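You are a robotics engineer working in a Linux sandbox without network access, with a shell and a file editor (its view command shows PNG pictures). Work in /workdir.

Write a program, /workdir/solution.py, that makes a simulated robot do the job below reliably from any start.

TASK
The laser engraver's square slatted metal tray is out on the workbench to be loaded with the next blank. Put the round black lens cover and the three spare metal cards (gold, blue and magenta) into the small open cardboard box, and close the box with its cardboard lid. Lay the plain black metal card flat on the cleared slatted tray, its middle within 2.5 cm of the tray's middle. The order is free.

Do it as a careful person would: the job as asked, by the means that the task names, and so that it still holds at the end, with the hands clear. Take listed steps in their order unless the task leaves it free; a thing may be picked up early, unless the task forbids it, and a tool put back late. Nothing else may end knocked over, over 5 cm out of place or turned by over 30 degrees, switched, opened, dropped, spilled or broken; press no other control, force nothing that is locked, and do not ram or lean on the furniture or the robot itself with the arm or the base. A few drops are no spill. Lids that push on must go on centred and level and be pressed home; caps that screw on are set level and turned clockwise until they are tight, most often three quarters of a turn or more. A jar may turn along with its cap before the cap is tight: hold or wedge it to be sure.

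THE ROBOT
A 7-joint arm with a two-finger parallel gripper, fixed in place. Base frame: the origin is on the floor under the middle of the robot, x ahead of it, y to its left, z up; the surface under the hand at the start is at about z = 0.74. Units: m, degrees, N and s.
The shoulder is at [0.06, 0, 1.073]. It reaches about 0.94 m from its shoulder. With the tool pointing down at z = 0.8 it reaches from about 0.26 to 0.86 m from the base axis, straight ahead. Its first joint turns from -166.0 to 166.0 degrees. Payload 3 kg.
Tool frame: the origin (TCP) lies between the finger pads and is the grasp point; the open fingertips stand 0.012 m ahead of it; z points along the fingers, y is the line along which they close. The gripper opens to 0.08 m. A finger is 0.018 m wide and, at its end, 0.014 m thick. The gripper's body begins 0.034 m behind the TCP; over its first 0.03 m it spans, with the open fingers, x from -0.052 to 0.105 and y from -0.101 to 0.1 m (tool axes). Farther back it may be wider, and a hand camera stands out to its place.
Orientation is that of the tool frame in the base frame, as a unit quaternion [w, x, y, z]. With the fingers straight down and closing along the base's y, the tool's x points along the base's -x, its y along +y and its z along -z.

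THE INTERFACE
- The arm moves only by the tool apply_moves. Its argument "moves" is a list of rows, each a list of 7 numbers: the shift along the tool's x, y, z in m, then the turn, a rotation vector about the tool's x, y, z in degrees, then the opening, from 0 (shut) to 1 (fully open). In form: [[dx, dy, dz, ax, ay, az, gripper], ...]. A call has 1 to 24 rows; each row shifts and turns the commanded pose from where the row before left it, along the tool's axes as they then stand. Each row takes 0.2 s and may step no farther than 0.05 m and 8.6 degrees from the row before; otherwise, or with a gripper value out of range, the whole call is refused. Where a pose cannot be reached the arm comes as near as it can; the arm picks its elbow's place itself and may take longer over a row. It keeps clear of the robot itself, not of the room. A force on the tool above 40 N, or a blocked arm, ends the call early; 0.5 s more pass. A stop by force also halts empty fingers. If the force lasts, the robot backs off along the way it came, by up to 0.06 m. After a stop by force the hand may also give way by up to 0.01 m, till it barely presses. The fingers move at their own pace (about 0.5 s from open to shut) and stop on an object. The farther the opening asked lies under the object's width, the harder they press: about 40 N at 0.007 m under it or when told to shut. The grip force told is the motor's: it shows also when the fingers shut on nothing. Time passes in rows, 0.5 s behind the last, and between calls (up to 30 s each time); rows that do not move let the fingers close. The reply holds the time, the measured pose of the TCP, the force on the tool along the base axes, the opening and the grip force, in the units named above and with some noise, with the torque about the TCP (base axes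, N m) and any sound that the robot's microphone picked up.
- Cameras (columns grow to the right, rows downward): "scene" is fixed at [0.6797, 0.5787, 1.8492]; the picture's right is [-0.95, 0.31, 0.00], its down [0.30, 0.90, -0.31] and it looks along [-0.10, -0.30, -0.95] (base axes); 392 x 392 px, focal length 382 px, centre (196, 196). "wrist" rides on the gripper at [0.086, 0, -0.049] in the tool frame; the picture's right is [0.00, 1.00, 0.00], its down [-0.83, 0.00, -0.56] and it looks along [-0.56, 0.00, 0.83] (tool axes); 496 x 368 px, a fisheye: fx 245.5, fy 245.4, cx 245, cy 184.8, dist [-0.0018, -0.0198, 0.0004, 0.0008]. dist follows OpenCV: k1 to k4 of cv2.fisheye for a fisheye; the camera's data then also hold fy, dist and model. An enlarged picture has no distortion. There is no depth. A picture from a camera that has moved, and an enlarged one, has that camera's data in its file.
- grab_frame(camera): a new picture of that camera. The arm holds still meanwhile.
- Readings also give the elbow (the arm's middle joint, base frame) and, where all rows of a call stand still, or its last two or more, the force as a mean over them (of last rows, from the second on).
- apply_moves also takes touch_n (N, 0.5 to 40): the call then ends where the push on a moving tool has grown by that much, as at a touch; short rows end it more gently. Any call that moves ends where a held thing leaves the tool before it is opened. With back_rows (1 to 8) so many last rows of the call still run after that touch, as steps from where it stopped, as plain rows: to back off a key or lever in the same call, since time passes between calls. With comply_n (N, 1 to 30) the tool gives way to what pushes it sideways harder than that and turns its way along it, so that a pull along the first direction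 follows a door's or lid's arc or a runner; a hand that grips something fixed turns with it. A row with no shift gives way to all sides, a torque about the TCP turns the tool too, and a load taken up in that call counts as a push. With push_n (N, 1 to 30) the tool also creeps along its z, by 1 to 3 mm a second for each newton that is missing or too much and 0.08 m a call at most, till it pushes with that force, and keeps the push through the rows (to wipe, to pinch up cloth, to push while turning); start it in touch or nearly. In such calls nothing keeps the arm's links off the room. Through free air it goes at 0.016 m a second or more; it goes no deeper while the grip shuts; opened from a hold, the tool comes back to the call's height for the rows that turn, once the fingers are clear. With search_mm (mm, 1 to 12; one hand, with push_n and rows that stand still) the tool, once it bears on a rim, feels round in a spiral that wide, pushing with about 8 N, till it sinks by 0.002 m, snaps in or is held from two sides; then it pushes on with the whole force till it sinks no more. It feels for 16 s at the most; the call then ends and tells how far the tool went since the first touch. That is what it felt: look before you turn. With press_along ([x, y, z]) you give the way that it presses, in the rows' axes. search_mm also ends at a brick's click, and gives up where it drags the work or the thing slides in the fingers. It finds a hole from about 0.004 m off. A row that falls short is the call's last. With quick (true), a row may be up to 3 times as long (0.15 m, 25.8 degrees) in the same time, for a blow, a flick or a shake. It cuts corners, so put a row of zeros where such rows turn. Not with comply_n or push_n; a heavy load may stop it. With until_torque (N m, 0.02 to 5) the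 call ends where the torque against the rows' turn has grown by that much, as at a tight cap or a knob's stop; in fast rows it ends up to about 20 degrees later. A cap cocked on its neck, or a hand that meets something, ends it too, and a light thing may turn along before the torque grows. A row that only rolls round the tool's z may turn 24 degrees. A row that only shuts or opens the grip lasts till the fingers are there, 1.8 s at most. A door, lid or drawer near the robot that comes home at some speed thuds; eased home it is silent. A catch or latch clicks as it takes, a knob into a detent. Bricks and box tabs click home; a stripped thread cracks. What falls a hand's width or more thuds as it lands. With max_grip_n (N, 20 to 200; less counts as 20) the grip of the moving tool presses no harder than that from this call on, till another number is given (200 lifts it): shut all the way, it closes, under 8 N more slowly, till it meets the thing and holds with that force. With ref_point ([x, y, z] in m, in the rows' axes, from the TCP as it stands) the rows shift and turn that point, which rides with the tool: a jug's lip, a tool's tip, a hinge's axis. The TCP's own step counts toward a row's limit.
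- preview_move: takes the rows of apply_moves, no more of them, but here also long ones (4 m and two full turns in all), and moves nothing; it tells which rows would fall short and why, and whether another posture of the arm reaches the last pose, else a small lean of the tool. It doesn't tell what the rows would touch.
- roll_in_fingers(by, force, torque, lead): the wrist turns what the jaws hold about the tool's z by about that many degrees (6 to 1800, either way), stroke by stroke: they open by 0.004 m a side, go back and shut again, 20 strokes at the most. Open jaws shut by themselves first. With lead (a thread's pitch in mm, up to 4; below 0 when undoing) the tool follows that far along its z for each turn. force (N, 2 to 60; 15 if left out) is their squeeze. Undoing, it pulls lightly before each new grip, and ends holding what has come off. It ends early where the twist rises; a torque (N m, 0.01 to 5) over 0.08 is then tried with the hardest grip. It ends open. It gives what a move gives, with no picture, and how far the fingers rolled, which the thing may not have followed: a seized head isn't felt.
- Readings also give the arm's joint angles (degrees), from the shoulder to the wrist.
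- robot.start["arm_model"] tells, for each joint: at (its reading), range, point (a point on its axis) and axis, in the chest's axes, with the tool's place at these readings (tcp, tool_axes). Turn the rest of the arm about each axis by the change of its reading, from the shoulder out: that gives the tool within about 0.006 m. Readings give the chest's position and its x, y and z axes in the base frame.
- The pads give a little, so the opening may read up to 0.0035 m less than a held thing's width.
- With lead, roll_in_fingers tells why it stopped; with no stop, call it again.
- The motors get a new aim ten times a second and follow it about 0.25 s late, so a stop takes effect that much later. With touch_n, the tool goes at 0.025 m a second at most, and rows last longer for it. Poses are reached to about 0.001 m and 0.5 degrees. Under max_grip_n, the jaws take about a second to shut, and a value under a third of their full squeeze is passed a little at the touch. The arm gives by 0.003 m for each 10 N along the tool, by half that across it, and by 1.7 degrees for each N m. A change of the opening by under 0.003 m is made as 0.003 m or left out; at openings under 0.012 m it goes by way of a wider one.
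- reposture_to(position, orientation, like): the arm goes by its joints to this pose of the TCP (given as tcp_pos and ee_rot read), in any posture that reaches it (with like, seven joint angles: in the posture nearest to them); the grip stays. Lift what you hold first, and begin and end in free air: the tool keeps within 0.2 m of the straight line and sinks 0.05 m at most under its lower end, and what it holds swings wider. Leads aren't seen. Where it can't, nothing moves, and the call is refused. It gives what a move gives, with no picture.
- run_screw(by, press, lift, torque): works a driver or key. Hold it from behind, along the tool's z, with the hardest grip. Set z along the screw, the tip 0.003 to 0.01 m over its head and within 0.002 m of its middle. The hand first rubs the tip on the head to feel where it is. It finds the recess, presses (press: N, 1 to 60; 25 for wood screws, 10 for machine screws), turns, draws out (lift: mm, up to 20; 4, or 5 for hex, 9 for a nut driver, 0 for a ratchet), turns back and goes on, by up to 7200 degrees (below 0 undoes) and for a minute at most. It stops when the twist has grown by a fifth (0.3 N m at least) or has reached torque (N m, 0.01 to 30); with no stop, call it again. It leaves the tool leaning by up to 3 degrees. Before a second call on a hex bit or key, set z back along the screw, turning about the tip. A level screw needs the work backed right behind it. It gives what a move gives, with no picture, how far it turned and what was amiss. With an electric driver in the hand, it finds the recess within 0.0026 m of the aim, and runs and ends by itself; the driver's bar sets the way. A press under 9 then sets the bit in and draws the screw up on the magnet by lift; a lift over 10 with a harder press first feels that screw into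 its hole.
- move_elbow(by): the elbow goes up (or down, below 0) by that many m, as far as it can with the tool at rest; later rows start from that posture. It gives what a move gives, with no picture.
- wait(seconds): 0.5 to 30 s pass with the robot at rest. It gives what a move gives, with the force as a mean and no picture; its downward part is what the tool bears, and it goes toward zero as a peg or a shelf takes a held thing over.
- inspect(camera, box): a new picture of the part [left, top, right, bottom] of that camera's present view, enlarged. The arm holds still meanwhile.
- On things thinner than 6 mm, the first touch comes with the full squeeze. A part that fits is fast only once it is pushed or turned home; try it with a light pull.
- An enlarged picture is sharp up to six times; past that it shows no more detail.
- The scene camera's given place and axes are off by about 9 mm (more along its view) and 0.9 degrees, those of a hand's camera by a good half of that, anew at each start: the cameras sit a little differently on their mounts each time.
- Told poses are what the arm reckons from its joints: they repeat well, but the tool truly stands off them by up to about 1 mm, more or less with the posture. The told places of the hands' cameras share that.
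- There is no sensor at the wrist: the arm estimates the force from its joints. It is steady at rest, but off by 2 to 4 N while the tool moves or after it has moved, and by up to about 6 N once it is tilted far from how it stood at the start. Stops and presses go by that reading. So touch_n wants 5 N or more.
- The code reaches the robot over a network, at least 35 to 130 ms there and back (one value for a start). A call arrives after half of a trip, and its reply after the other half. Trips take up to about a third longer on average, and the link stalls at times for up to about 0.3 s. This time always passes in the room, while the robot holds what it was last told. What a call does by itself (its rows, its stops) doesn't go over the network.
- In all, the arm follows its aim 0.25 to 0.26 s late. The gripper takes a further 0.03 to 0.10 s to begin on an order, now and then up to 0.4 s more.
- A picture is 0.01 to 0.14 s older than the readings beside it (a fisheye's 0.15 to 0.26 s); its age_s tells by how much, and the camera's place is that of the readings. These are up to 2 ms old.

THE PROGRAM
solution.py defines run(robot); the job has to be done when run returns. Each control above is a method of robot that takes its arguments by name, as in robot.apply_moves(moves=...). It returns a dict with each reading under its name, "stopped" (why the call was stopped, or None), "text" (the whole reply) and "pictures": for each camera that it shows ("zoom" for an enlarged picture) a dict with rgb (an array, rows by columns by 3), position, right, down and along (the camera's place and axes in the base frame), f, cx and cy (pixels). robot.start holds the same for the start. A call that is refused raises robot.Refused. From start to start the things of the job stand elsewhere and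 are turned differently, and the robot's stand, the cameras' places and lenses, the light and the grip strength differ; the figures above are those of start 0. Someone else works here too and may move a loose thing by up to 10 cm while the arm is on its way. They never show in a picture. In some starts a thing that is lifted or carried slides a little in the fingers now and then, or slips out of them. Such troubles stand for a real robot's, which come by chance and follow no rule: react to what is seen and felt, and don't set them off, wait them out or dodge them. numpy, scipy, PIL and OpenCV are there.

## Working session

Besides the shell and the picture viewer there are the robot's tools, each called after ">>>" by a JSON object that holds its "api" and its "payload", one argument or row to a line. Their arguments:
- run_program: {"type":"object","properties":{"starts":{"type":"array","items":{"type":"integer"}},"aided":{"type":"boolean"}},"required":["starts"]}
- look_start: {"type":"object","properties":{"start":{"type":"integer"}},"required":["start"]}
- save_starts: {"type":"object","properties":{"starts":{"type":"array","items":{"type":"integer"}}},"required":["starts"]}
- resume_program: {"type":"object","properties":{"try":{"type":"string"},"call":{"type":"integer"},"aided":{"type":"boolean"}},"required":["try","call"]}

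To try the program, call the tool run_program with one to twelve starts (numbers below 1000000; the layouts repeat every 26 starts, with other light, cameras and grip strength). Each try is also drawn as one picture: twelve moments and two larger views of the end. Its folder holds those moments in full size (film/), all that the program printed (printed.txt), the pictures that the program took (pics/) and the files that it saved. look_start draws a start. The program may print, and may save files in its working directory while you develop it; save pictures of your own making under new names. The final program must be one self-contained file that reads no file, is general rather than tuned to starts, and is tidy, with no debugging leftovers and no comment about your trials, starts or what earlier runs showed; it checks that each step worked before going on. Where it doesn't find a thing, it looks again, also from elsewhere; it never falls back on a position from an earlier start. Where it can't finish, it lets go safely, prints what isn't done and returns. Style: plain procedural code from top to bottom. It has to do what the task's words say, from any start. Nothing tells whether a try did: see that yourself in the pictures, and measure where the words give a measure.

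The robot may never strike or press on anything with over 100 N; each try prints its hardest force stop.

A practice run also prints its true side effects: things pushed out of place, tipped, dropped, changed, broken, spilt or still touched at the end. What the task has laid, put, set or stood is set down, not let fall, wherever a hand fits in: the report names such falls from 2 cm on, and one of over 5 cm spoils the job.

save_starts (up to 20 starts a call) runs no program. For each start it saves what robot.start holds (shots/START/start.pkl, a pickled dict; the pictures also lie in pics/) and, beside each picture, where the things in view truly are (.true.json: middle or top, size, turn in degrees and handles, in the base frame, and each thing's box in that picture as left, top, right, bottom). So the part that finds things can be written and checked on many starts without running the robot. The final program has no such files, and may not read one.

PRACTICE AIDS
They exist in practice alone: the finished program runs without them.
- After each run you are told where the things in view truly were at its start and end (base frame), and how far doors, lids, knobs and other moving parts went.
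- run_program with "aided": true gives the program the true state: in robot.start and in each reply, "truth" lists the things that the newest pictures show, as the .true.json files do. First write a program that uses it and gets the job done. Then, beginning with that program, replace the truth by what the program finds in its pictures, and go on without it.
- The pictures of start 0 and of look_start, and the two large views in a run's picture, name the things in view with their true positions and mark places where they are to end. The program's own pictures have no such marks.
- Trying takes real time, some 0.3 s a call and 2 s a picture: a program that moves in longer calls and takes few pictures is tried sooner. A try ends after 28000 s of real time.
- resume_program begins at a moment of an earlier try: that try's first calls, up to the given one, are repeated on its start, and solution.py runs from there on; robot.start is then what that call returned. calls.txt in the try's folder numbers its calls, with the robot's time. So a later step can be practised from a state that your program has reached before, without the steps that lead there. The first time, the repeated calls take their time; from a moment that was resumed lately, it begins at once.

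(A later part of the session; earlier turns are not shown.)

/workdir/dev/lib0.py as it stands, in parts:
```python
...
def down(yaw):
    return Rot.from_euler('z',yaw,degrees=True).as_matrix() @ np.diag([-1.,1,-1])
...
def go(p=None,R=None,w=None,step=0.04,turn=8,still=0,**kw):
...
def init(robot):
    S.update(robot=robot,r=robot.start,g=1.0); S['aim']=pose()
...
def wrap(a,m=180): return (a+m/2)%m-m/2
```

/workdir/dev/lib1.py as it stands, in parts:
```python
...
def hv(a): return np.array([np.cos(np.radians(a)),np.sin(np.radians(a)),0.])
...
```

View /tmp/a.png

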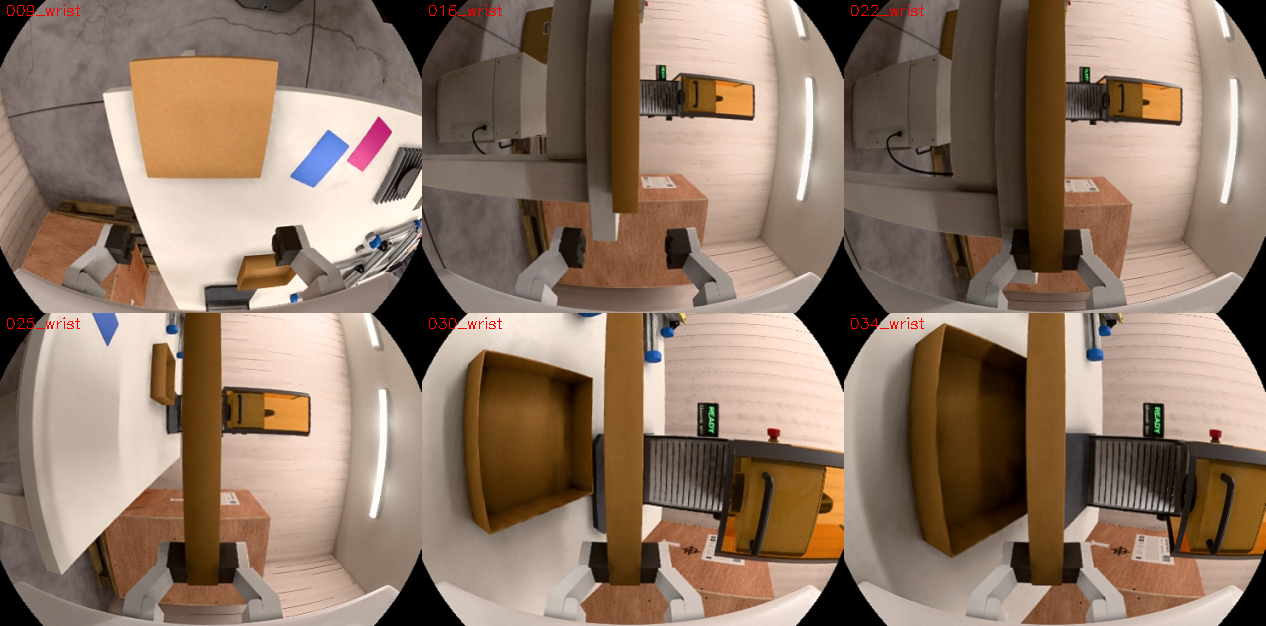

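```bash
cd /workdir; cat > dev/e7.py <<'EOF'
Z=np.array([0,0,1.]); SH=np.array([.06,0,0])
def azim(p): return np.degrees(np.arctan2(p[1],p[0]-.06))
def run(robot):
    init(robot); out=[]
    def shot(tag,cam='wrist'):
        r=robot.grab_frame(camera=cam); out.append(dict(tag=tag,cam=r['pictures'][cam],truth=r['truth'],tcp=r['tcp_pos'],rot=r['ee_rot'],width=r['width'])); return r['truth']
    def look(tag,c,h=.2,turn=0):
        c=np.array(c)*[1,1,0]; yaw=azim(c)+turn
        p=c-hv(yaw)*(.6*(h+.049)-.086)-SH
        p=SH+p*min(1,.74/np.linalg.norm(p))+Z*(.74+h)
        go(p,down(yaw),step=.05,turn=8.5); return shot(tag)
    sc=robot.start['pictures']['scene']; p=np.array(sc['position']); a=np.array(sc['along']); aim=azim(p+a*(.74-p[2])/a[2])
    T=list(shot('scene0','scene'))
    for d in (35,0,-35):
        go(SH+hv(aim+d)*.52+Z*1.1,down(aim+d),step=.05,turn=8.5); T+=shot('sweep')
        if d: T+=shot('scene','scene')
    g=lambda n:[t for t in T if t['name']==n]
    cov=g('black lens cover')[0]; ey=hv(cov['yaw']+180)
    cards=[]
    for t in g('metal card'):
        if all(np.linalg.norm(np.array(t['centre'])-c['centre'])>.03 for c in cards): cards.append(t)
    cards.sort(key=lambda t:np.dot(t['centre'],ey))
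    lid=g('mailing box lid')[0]['centre']
    look('cal',lid,.2,0); look('cal',lid,.14,-70); look('cal',lid,.14,70)
    look('card',cards[0]['centre']); look('card',cards[1]['centre'])
    look('box',g('small mailing box')[0]['centre'])
    look('cover',cov['centre']); look('cover',cov['centre'],.2,70)
    for c in cards[2:]:
        for turn in ((0,70,-70) if abs(wrap(c['yaw']-cov['yaw'],180))<1.5 else (0,)): look('card',c['centre'],.2,turn)
    pickle.dump(out,open('data.pkl','wb'))
EOF
cat dev/lib0.py dev/lib1.py dev/e7.py > solution.py
```

```text
(no output)
```

>>> {"api": "run_program", "payload": {
  "starts": [104,105,106,107,109,111,117,119,120,122,124,125],
  "aided": true
}}

```text
start 104: the program crashed; ended at 0 s after 1 calls; force stops 0; side effects: none; picture: runs/017_start104/film.png
truly, at the start (base frame, m): black lens cover middle [0.53, 0.25, 0.759], turned -90.0 degrees; small mailing box middle [0.808, 0.074, 0.757], turned -166.0 degrees; metal card middle [0.452, 0.706, 0.74], turned 173.0 degrees; metal card middle [0.569, 0.099, 0.74], turned -66.0 degrees; metal card middle [0.447, -0.142, 0.74], turned 75.0 degrees; mailing box lid middle [0.596, -0.115, 0.748], turned -64.0 degrees; metal card middle [0.565, 0.522, 0.74], turned -90.0 degrees; slatted laser bed top [0.53, 0.25, 0.755], turned -89.0 degrees; slatted aluminium tray middle [0.53, 0.25, 0.747], turned -90.0 degrees
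truly, at the end (base frame, m): black lens cover middle [0.53, 0.25, 0.759], turned -90.0 degrees; small mailing box middle [0.808, 0.074, 0.757], turned -166.0 degrees; metal card middle [0.452, 0.706, 0.74], turned 173.0 degrees; metal card middle [0.569, 0.099, 0.74], turned -66.0 degrees; metal card middle [0.447, -0.142, 0.74], turned 75.0 degrees; mailing box lid middle [0.596, -0.115, 0.748], turned -64.0 degrees; metal card middle [0.565, 0.522, 0.74], turned -90.0 degrees; slatted laser bed top [0.53, 0.25, 0.755], turned -89.0 degrees; slatted aluminium tray middle [0.53, 0.25, 0.747], turned -90.0 degrees
Traceback (most recent call last):
  File "solution.py", line 89, in run
    T=list(shot('scene0','scene'))
           ~~~~^^^^^^^^^^^^^^^^^^
  File "solution.py", line 82, in shot
    r=robot.grab_frame(camera=cam); out.append(dict(tag=tag,cam=r['pictures'][cam],truth=r['truth'],tcp=r['tcp_pos'],rot=r['ee_rot'],width=r['width'])); return r['truth']
                                                                                                        ~^^^^^^^^^^^
KeyError: 'tcp_pos'

start 105: the program crashed; ended at 0 s after 1 calls; force stops 0; side effects: none; picture: runs/017_start105/film.png
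truly, at the start (base frame, m): black lens cover middle [0.375, 0.516, 0.759], turned -45.0 degrees; small mailing box middle [0.608, 0.509, 0.757], turned -45.0 degrees; metal card middle [0.12, 0.626, 0.74], turned 30.0 degrees; metal card middle [0.517, 0.301, 0.74], turned 62.0 degrees; metal card middle [0.672, 0.19, 0.74], turned 33.0 degrees; mailing box lid middle [0.73, 0.357, 0.748], turned -74.0 degrees; metal card middle [0.172, 0.767, 0.74], turned -45.0 degrees; slatted laser bed top [0.375, 0.516, 0.755], turned -44.0 degrees; slatted aluminium tray middle [0.375, 0.516, 0.747], turned -45.0 degrees; grey spacer middle [0.498, 0.687, 0.748], turned -45.0 degrees; grey spacer middle [0.539, 0.728, 0.748], turned -45.0 degrees
truly, at the end (base frame, m): black lens cover middle [0.375, 0.516, 0.759], turned -45.0 degrees; small mailing box middle [0.608, 0.509, 0.757], turned -45.0 degrees; metal card middle [0.12, 0.626, 0.74], turned 30.0 degrees; metal card middle [0.517, 0.301, 0.74], turned 62.0 degrees; metal card middle [0.672, 0.19, 0.74], turned 33.0 degrees; mailing box lid middle [0.73, 0.357, 0.748], turned -74.0 degrees; metal card middle [0.172, 0.767, 0.74], turned -45.0 degrees; slatted laser bed top [0.375, 0.516, 0.755], turned -44.0 degrees; slatted aluminium tray middle [0.375, 0.516, 0.747], turned -45.0 degrees; grey spacer middle [0.498, 0.687, 0.748], turned -45.0 degrees; grey spacer middle [0.539, 0.728, 0.748], turned -45.0 degrees
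Traceback (most recent call last):
  File "solution.py", line 89, in run
    T=list(shot('scene0','scene'))
           ~~~~^^^^^^^^^^^^^^^^^^
  File "solution.py", line 82, in shot
    r=robot.grab_frame(camera=cam); out.append(dict(tag=tag,cam=r['pictures'][cam],truth=r['truth'],tcp=r['tcp_pos'],rot=r['ee_rot'],width=r['width'])); return r['truth']
                                                                                                        ~^^^^^^^^^^^
KeyError: 'tcp_pos'

start 106: the program crashed; ended at 0 s after 1 calls; force stops 0; side effects: none; picture: runs/017_start106/film.png
truly, at the start (base frame, m): black lens cover middle [0.269, 0.552, 0.759], turned -45.0 degrees; small mailing box middle [0.631, 0.52, 0.757], turned 48.0 degrees; metal card middle [0.004, 0.843, 0.74], turned -122.0 degrees; metal card middle [0.311, 0.403, 0.74], turned -127.0 degrees; metal card middle [0.455, 0.368, 0.74], turned -10.0 degrees; mailing box lid middle [0.556, 0.241, 0.748], turned -72.0 degrees; metal card middle [0.303, 0.688, 0.74], turned -45.0 degrees; slatted laser bed top [0.269, 0.552, 0.755], turned -44.0 degrees; slatted aluminium tray middle [0.269, 0.552, 0.747], turned -45.0 degrees; grey spacer middle [0.392, 0.722, 0.748], turned -45.0 degrees
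truly, at the end (base frame, m): black lens cover middle [0.269, 0.552, 0.759], turned -45.0 degrees; small mailing box middle [0.631, 0.52, 0.757], turned 48.0 degrees; metal card middle [0.004, 0.843, 0.74], turned -122.0 degrees; metal card middle [0.311, 0.403, 0.74], turned -127.0 degrees; metal card middle [0.455, 0.368, 0.74], turned -10.0 degrees; mailing box lid middle [0.556, 0.241, 0.748], turned -72.0 degrees; metal card middle [0.303, 0.688, 0.74], turned -45.0 degrees; slatted laser bed top [0.269, 0.552, 0.755], turned -44.0 degrees; slatted aluminium tray middle [0.269, 0.552, 0.747], turned -45.0 degrees; grey spacer middle [0.392, 0.722, 0.748], turned -45.0 degrees
Traceback (most recent call last):
  File "solution.py", line 89, in run
    T=list(shot('scene0','scene'))
           ~~~~^^^^^^^^^^^^^^^^^^
  File "solution.py", line 82, in shot
    r=robot.grab_frame(camera=cam); out.append(dict(tag=tag,cam=r['pictures'][cam],truth=r['truth'],tcp=r['tcp_pos'],rot=r['ee_rot'],width=r['width'])); return r['truth']
                                                                                                        ~^^^^^^^^^^^
KeyError: 'tcp_pos'

start 107: the program crashed; ended at 0 s after 1 calls; force stops 0; side effects: none; picture: runs/017_start107/film.png
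truly, at the start (base frame, m): black lens cover middle [0.375, 0.516, 0.759], turned -45.0 degrees; small mailing box middle [0.631, 0.504, 0.757], turned -22.0 degrees; metal card middle [0.016, 0.841, 0.74], turned -66.0 degrees; metal card middle [0.563, 0.272, 0.74], turned -35.0 degrees; metal card middle [0.649, 0.216, 0.74], turned -118.0 degrees; mailing box lid middle [0.764, 0.301, 0.748], turned -45.0 degrees; metal card middle [0.218, 0.75, 0.74], turned -45.0 degrees; slatted laser bed top [0.375, 0.516, 0.755], turned -44.0 degrees
truly, at the end (base frame, m): black lens cover middle [0.375, 0.516, 0.759], turned -45.0 degrees; small mailing box middle [0.631, 0.504, 0.757], turned -22.0 degrees; metal card middle [0.016, 0.841, 0.74], turned -66.0 degrees; metal card middle [0.563, 0.272, 0.74], turned -35.0 degrees; metal card middle [0.649, 0.216, 0.74], turned -118.0 degrees; mailing box lid middle [0.764, 0.301, 0.748], turned -45.0 degrees; metal card middle [0.218, 0.75, 0.74], turned -45.0 degrees; slatted laser bed top [0.375, 0.516, 0.755], turned -44.0 degrees
Traceback (most recent call last):
  File "solution.py", line 89, in run
    T=list(shot('scene0','scene'))
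           ~~~~^^^^^^^^^^^^^^^^^^
  File "solution.py", line 82, in shot
    r=robot.grab_frame(camera=cam); out.append(dict(tag=tag,cam=r['pictures'][cam],truth=r['truth'],tcp=r['tcp_pos'],rot=r['ee_rot'],width=r['width'])); return r['truth']
                                                                                                        ~^^^^^^^^^^^
KeyError: 'tcp_pos'

start 109: the program crashed; ended at 0 s after 1 calls; force stops 0; side effects: none; picture: runs/017_start109/film.png
truly, at the start (base frame, m): black lens cover middle [0.63, 0.15, 0.759], turned -90.0 degrees; small mailing box middle [0.809, -0.109, 0.757], turned 137.0 degrees; metal card middle [0.721, 0.557, 0.74], turned 33.0 degrees; metal card middle [0.556, 0.008, 0.74], turned -68.0 degrees; metal card middle [0.602, -0.102, 0.74], turned -163.0 degrees; mailing box lid middle [0.595, -0.242, 0.748], turned -96.0 degrees; metal card middle [0.543, 0.344, 0.74], turned -90.0 degrees; slatted laser bed top [0.63, 0.15, 0.755], turned -89.0 degrees
truly, at the end (base frame, m): black lens cover middle [0.63, 0.15, 0.759], turned -90.0 degrees; small mailing box middle [0.809, -0.109, 0.757], turned 137.0 degrees; metal card middle [0.721, 0.557, 0.74], turned 33.0 degrees; metal card middle [0.556, 0.008, 0.74], turned -68.0 degrees; metal card middle [0.602, -0.102, 0.74], turned -163.0 degrees; mailing box lid middle [0.595, -0.242, 0.748], turned -96.0 degrees; metal card middle [0.543, 0.344, 0.74], turned -90.0 degrees; slatted laser bed top [0.63, 0.15, 0.755], turned -89.0 degrees
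Traceback (most recent call last):
  File "solution.py", line 89, in run
    T=list(shot('scene0','scene'))
           ~~~~^^^^^^^^^^^^^^^^^^
  File "solution.py", line 82, in shot
    r=robot.grab_frame(camera=cam); out.append(dict(tag=tag,cam=r['pictures'][cam],truth=r['truth'],tcp=r['tcp_pos'],rot=r['ee_rot'],width=r['width'])); return r['truth']
                                                                                                        ~^^^^^^^^^^^
KeyError: 'tcp_pos'

start 111: the program crashed; ended at 0 s after 1 calls; force stops 0; side effects: none; picture: runs/017_start111/film.png
truly, at the start (base frame, m): black lens cover middle [0.587, -0.304, 0.759], turned -135.0 degrees; small mailing box middle [0.576, -0.579, 0.757], turned -67.0 degrees; metal card middle [0.929, -0.017, 0.74], turned 112.0 degrees; metal card middle [0.426, -0.412, 0.74], turned -167.0 degrees; metal card middle [0.252, -0.614, 0.74], turned 170.0 degrees; mailing box lid middle [0.385, -0.704, 0.748], turned -113.0 degrees; metal card middle [0.807, -0.19, 0.74], turned -135.0 degrees; slatted laser bed top [0.587, -0.304, 0.755], turned -134.0 degrees; slatted aluminium tray middle [0.587, -0.304, 0.747], turned -135.0 degrees
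truly, at the end (base frame, m): black lens cover middle [0.587, -0.304, 0.759], turned -135.0 degrees; small mailing box middle [0.576, -0.579, 0.757], turned -67.0 degrees; metal card middle [0.929, -0.017, 0.74], turned 112.0 degrees; metal card middle [0.426, -0.412, 0.74], turned -167.0 degrees; metal card middle [0.252, -0.614, 0.74], turned 170.0 degrees; mailing box lid middle [0.385, -0.704, 0.748], turned -113.0 degrees; metal card middle [0.807, -0.19, 0.74], turned -135.0 degrees; slatted laser bed top [0.587, -0.304, 0.755], turned -134.0 degrees; slatted aluminium tray middle [0.587, -0.304, 0.747], turned -135.0 degrees
Traceback (most recent call last):
  File "solution.py", line 89, in run
    T=list(shot('scene0','scene'))
           ~~~~^^^^^^^^^^^^^^^^^^
  File "solution.py", line 82, in shot
    r=robot.grab_frame(camera=cam); out.append(dict(tag=tag,cam=r['pictures'][cam],truth=r['truth'],tcp=r['tcp_pos'],rot=r['ee_rot'],width=r['width'])); return r['truth']
                                                                                                        ~^^^^^^^^^^^
KeyError: 'tcp_pos'

start 117: the program crashed; ended at 0 s after 1 calls; force stops 0; side effects: none; picture: runs/017_start117/film.png
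truly, at the start (base frame, m): black lens cover middle [0.339, 0.552, 0.759], turned -45.0 degrees; small mailing box middle [0.649, 0.525, 0.757], turned 101.0 degrees; metal card middle [0.275, 0.74, 0.74], turned -177.0 degrees; metal card middle [0.402, 0.351, 0.74], turned -123.0 degrees; metal card middle [0.708, 0.349, 0.74], turned -145.0 degrees; mailing box lid middle [0.621, 0.246, 0.748], turned 44.0 degrees; metal card middle [0.193, 0.603, 0.74], turned -45.0 degrees; slatted laser bed top [0.339, 0.552, 0.755], turned -44.0 degrees
truly, at the end (base frame, m): black lens cover middle [0.339, 0.552, 0.759], turned -45.0 degrees; small mailing box middle [0.649, 0.525, 0.757], turned 101.0 degrees; metal card middle [0.275, 0.74, 0.74], turned -177.0 degrees; metal card middle [0.402, 0.351, 0.74], turned -123.0 degrees; metal card middle [0.708, 0.349, 0.74], turned -145.0 degrees; mailing box lid middle [0.621, 0.246, 0.748], turned 44.0 degrees; metal card middle [0.193, 0.603, 0.74], turned -45.0 degrees; slatted laser bed top [0.339, 0.552, 0.755], turned -44.0 degrees
Traceback (most recent call last):
  File "solution.py", line 89, in run
    T=list(shot('scene0','scene'))
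           ~~~~^^^^^^^^^^^^^^^^^^
  File "solution.py", line 82, in shot
    r=robot.grab_frame(camera=cam); out.append(dict(tag=tag,cam=r['pictures'][cam],truth=r['truth'],tcp=r['tcp_pos'],rot=r['ee_rot'],width=r['width'])); return r['truth']
                                                                                                        ~^^^^^^^^^^^
KeyError: 'tcp_pos'

start 119: the program crashed; ended at 0 s after 1 calls; force stops 0; side effects: none; picture: runs/017_start119/film.png
truly, at the start (base frame, m): black lens cover middle [0.269, 0.481, 0.759], turned -45.0 degrees; small mailing box middle [0.541, 0.452, 0.757], turned -128.0 degrees; metal card middle [0.118, 0.815, 0.74], turned -95.0 degrees; metal card middle [0.32, 0.308, 0.74], turned -136.0 degrees; metal card middle [0.476, 0.25, 0.74], turned 146.0 degrees; mailing box lid middle [0.661, 0.256, 0.748], turned -62.0 degrees; metal card middle [0.098, 0.525, 0.74], turned -45.0 degrees; slatted laser bed top [0.269, 0.481, 0.755], turned -44.0 degrees; slatted aluminium tray middle [0.269, 0.481, 0.747], turned -45.0 degrees
truly, at the end (base frame, m): black lens cover middle [0.269, 0.481, 0.759], turned -45.0 degrees; small mailing box middle [0.541, 0.452, 0.757], turned -128.0 degrees; metal card middle [0.118, 0.815, 0.74], turned -95.0 degrees; metal card middle [0.32, 0.308, 0.74], turned -136.0 degrees; metal card middle [0.476, 0.25, 0.74], turned 146.0 degrees; mailing box lid middle [0.661, 0.256, 0.748], turned -62.0 degrees; metal card middle [0.098, 0.525, 0.74], turned -45.0 degrees; slatted laser bed top [0.269, 0.481, 0.755], turned -44.0 degrees; slatted aluminium tray middle [0.269, 0.481, 0.747], turned -45.0 degrees
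Traceback (most recent call last):
  File "solution.py", line 89, in run
    T=list(shot('scene0','scene'))
           ~~~~^^^^^^^^^^^^^^^^^^
  File "solution.py", line 82, in shot
    r=robot.grab_frame(camera=cam); out.append(dict(tag=tag,cam=r['pictures'][cam],truth=r['truth'],tcp=r['tcp_pos'],rot=r['ee_rot'],width=r['width'])); return r['truth']
                                                                                                        ~^^^^^^^^^^^
KeyError: 'tcp_pos'

start 120: the program crashed; ended at 0 s after 1 calls; force stops 0; side effects: none; picture: runs/017_start120/film.png
truly, at the start (base frame, m): black lens cover middle [0.375, 0.587, 0.759], turned -45.0 degrees; small mailing box middle [0.679, 0.58, 0.757], turned -68.0 degrees; metal card middle [0.131, 0.706, 0.74], turned 25.0 degrees; metal card middle [0.475, 0.385, 0.74], turned 121.0 degrees; metal card middle [0.569, 0.335, 0.74], turned -40.0 degrees; mailing box lid middle [0.742, 0.389, 0.748], turned -45.0 degrees; metal card middle [0.295, 0.83, 0.74], turned -45.0 degrees; slatted laser bed top [0.375, 0.587, 0.755], turned -44.0 degrees
truly, at the end (base frame, m): black lens cover middle [0.375, 0.587, 0.759], turned -45.0 degrees; small mailing box middle [0.679, 0.58, 0.757], turned -68.0 degrees; metal card middle [0.131, 0.706, 0.74], turned 25.0 degrees; metal card middle [0.475, 0.385, 0.74], turned 121.0 degrees; metal card middle [0.569, 0.335, 0.74], turned -40.0 degrees; mailing box lid middle [0.742, 0.389, 0.748], turned -45.0 degrees; metal card middle [0.295, 0.83, 0.74], turned -45.0 degrees; slatted laser bed top [0.375, 0.587, 0.755], turned -44.0 degrees
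Traceback (most recent call last):
  File "solution.py", line 89, in run
    T=list(shot('scene0','scene'))
           ~~~~^^^^^^^^^^^^^^^^^^
  File "solution.py", line 82, in shot
    r=robot.grab_frame(camera=cam); out.append(dict(tag=tag,cam=r['pictures'][cam],truth=r['truth'],tcp=r['tcp_pos'],rot=r['ee_rot'],width=r['width'])); return r['truth']
                                                                                                        ~^^^^^^^^^^^
KeyError: 'tcp_pos'

start 122: the program crashed; ended at 0 s after 1 calls; force stops 0; side effects: none; picture: runs/017_start122/film.png
truly, at the start (base frame, m): black lens cover middle [0.304, 0.516, 0.759], turned -45.0 degrees; small mailing box middle [0.641, 0.561, 0.757], turned 114.0 degrees; metal card middle [0.234, 0.757, 0.74], turned 19.0 degrees; metal card middle [0.545, 0.407, 0.74], turned -44.0 degrees; metal card middle [0.419, 0.456, 0.74], turned -151.0 degrees; mailing box lid middle [0.67, 0.245, 0.748], turned -128.0 degrees; metal card middle [0.066, 0.654, 0.74], turned -45.0 degrees; slatted laser bed top [0.304, 0.516, 0.755], turned -44.0 degrees; slatted aluminium tray middle [0.304, 0.516, 0.747], turned -45.0 degrees; grey spacer middle [0.427, 0.687, 0.748], turned -45.0 degrees
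truly, at the end (base frame, m): black lens cover middle [0.304, 0.516, 0.759], turned -45.0 degrees; small mailing box middle [0.641, 0.561, 0.757], turned 114.0 degrees; metal card middle [0.234, 0.757, 0.74], turned 19.0 degrees; metal card middle [0.545, 0.407, 0.74], turned -44.0 degrees; metal card middle [0.419, 0.456, 0.74], turned -151.0 degrees; mailing box lid middle [0.67, 0.245, 0.748], turned -128.0 degrees; metal card middle [0.066, 0.654, 0.74], turned -45.0 degrees; slatted laser bed top [0.304, 0.516, 0.755], turned -44.0 degrees; slatted aluminium tray middle [0.304, 0.516, 0.747], turned -45.0 degrees; grey spacer middle [0.427, 0.687, 0.748], turned -45.0 degrees
Traceback (most recent call last):
  File "solution.py", line 89, in run
    T=list(shot('scene0','scene'))
           ~~~~^^^^^^^^^^^^^^^^^^
  File "solution.py", line 82, in shot
    r=robot.grab_frame(camera=cam); out.append(dict(tag=tag,cam=r['pictures'][cam],truth=r['truth'],tcp=r['tcp_pos'],rot=r['ee_rot'],width=r['width'])); return r['truth']
                                                                                                        ~^^^^^^^^^^^
KeyError: 'tcp_pos'

start 124: the program crashed; ended at 0 s after 1 calls; force stops 0; side effects: none; picture: runs/017_start124/film.png
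truly, at the start (base frame, m): black lens cover middle [0.304, 0.587, 0.759], turned -45.0 degrees; small mailing box middle [0.664, 0.555, 0.757], turned -140.0 degrees; metal card middle [0.238, 0.702, 0.74], turned 70.0 degrees; metal card middle [0.424, 0.423, 0.74], turned -141.0 degrees; metal card middle [0.467, 0.354, 0.74], turned -45.0 degrees; mailing box lid middle [0.612, 0.341, 0.748], turned -40.0 degrees; metal card middle [0.306, 0.76, 0.74], turned -45.0 degrees; slatted laser bed top [0.304, 0.587, 0.755], turned -44.0 degrees; slatted aluminium tray middle [0.304, 0.587, 0.747], turned -45.0 degrees
truly, at the end (base frame, m): black lens cover middle [0.304, 0.587, 0.759], turned -45.0 degrees; small mailing box middle [0.664, 0.555, 0.757], turned -140.0 degrees; metal card middle [0.238, 0.702, 0.74], turned 70.0 degrees; metal card middle [0.424, 0.423, 0.74], turned -141.0 degrees; metal card middle [0.467, 0.354, 0.74], turned -45.0 degrees; mailing box lid middle [0.612, 0.341, 0.748], turned -40.0 degrees; metal card middle [0.306, 0.76, 0.74], turned -45.0 degrees; slatted laser bed top [0.304, 0.587, 0.755], turned -44.0 degrees; slatted aluminium tray middle [0.304, 0.587, 0.747], turned -45.0 degrees
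Traceback (most recent call last):
  File "solution.py", line 89, in run
    T=list(shot('scene0','scene'))
           ~~~~^^^^^^^^^^^^^^^^^^
  File "solution.py", line 82, in shot
    r=robot.grab_frame(camera=cam); out.append(dict(tag=tag,cam=r['pictures'][cam],truth=r['truth'],tcp=r['tcp_pos'],rot=r['ee_rot'],width=r['width'])); return r['truth']
                                                                                                        ~^^^^^^^^^^^
KeyError: 'tcp_pos'

start 125: the program crashed; ended at 0 s after 1 calls; force stops 0; side effects: none; picture: runs/017_start125/film.png
truly, at the start (base frame, m): black lens cover middle [0.339, 0.339, 0.759], turned -45.0 degrees; small mailing box middle [0.646, 0.346, 0.757], turned 157.0 degrees; metal card middle [0.152, 0.716, 0.74], turned 169.0 degrees; metal card middle [0.439, 0.192, 0.74], turned -16.0 degrees; metal card middle [0.502, 0.106, 0.74], turned -45.0 degrees; mailing box lid middle [0.629, 0.055, 0.748], turned -163.0 degrees; metal card middle [0.157, 0.382, 0.74], turned -45.0 degrees; slatted laser bed top [0.339, 0.339, 0.755], turned -44.0 degrees; slatted aluminium tray middle [0.339, 0.339, 0.747], turned -45.0 degrees
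truly, at the end (base frame, m): black lens cover middle [0.339, 0.339, 0.759], turned -45.0 degrees; small mailing box middle [0.646, 0.346, 0.757], turned 157.0 degrees; metal card middle [0.152, 0.716, 0.74], turned 169.0 degrees; metal card middle [0.439, 0.192, 0.74], turned -16.0 degrees; metal card middle [0.502, 0.106, 0.74], turned -45.0 degrees; mailing box lid middle [0.629, 0.055, 0.748], turned -163.0 degrees; metal card middle [0.157, 0.382, 0.74], turned -45.0 degrees; slatted laser bed top [0.339, 0.339, 0.755], turned -44.0 degrees; slatted aluminium tray middle [0.339, 0.339, 0.747], turned -45.0 degrees
Traceback (most recent call last):
  File "solution.py", line 89, in run
    T=list(shot('scene0','scene'))
           ~~~~^^^^^^^^^^^^^^^^^^
  File "solution.py", line 82, in shot
    r=robot.grab_frame(camera=cam); out.append(dict(tag=tag,cam=r['pictures'][cam],truth=r['truth'],tcp=r['tcp_pos'],rot=r['ee_rot'],width=r['width'])); return r['truth']
                                                                                                        ~^^^^^^^^^^^
KeyError: 'tcp_pos'
```

```bash
cd /workdir; sed -i "s/tcp=r\['tcp_pos'\],rot=r\['ee_rot'\],width=r\['width'\]/tcp=S['r']['tcp_pos'],rot=S['r']['ee_rot'],width=S['r']['width']/" dev/e7.py; cat dev/lib0.py dev/lib1.py dev/e7.py > solution.py; rm -rf runs/017*
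```

```text
(no output)
```

>>> {"api": "run_program", "payload": {
  "starts": [109],
  "aided": true
}}

```text
start 109: the program ran to its end; ended at 38 s after 33 calls; force stops 0; side effects: none; picture: runs/018_start109/film.png
truly, at the start (base frame, m): black lens cover middle [0.63, 0.15, 0.759], turned -90.0 degrees; small mailing box middle [0.809, -0.109, 0.757], turned 137.0 degrees; metal card middle [0.721, 0.557, 0.74], turned 33.0 degrees; metal card middle [0.556, 0.008, 0.74], turned -68.0 degrees; metal card middle [0.602, -0.102, 0.74], turned -163.0 degrees; mailing box lid middle [0.595, -0.242, 0.748], turned -96.0 degrees; metal card middle [0.543, 0.344, 0.74], turned -90.0 degrees; slatted laser bed top [0.63, 0.15, 0.755], turned -89.0 degrees
truly, at the end (base frame, m): black lens cover middle [0.63, 0.15, 0.759], turned -90.0 degrees; small mailing box middle [0.809, -0.109, 0.757], turned 137.0 degrees; metal card middle [0.721, 0.557, 0.74], turned 33.0 degrees; metal card middle [0.556, 0.008, 0.74], turned -68.0 degrees; metal card middle [0.602, -0.102, 0.74], turned -163.0 degrees; mailing box lid middle [0.595, -0.242, 0.748], turned -96.0 degrees; metal card middle [0.543, 0.344, 0.74], turned -90.0 degrees; slatted laser bed top [0.63, 0.15, 0.755], turned -89.0 degrees; engraved slate coaster middle [0.894, 0.564, 0.743], turned -79.0 degrees; bubble wrap sleeve middle [0.899, 0.566, 0.74], its own corners [[0.824, 0.622, 0.74], [0.838, 0.495, 0.74], [0.973, 0.51, 0.74], [0.96, 0.637, 0.74]], 100% lying open; plywood sheet middle [0.836, 0.714, 0.741], turned -90.0 degrees; black scratch paper middle [0.841, 0.718, 0.743], its own corners [[0.779, 0.78, 0.743], [0.779, 0.655, 0.743], [0.904, 0.655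, 0.743], [0.904, 0.78, 0.743]], 100% lying open; slatted aluminium tray middle [0.63, 0.15, 0.747], turned -90.0 degrees; grey spacer middle [0.838, 0.184, 0.748], turned -90.0 degrees; engraved acrylic plaque middle [0.97, 0.671, 0.741], turned -90.0 degrees; grey spacer middle [0.897, 0.184, 0.748], turned -90.0 degrees
truly, parts that move: amber laser shield slides from 0 (shut) to 165 (open) mm: 165 at the start, 165 to 165 on the way, 165 at the end
```

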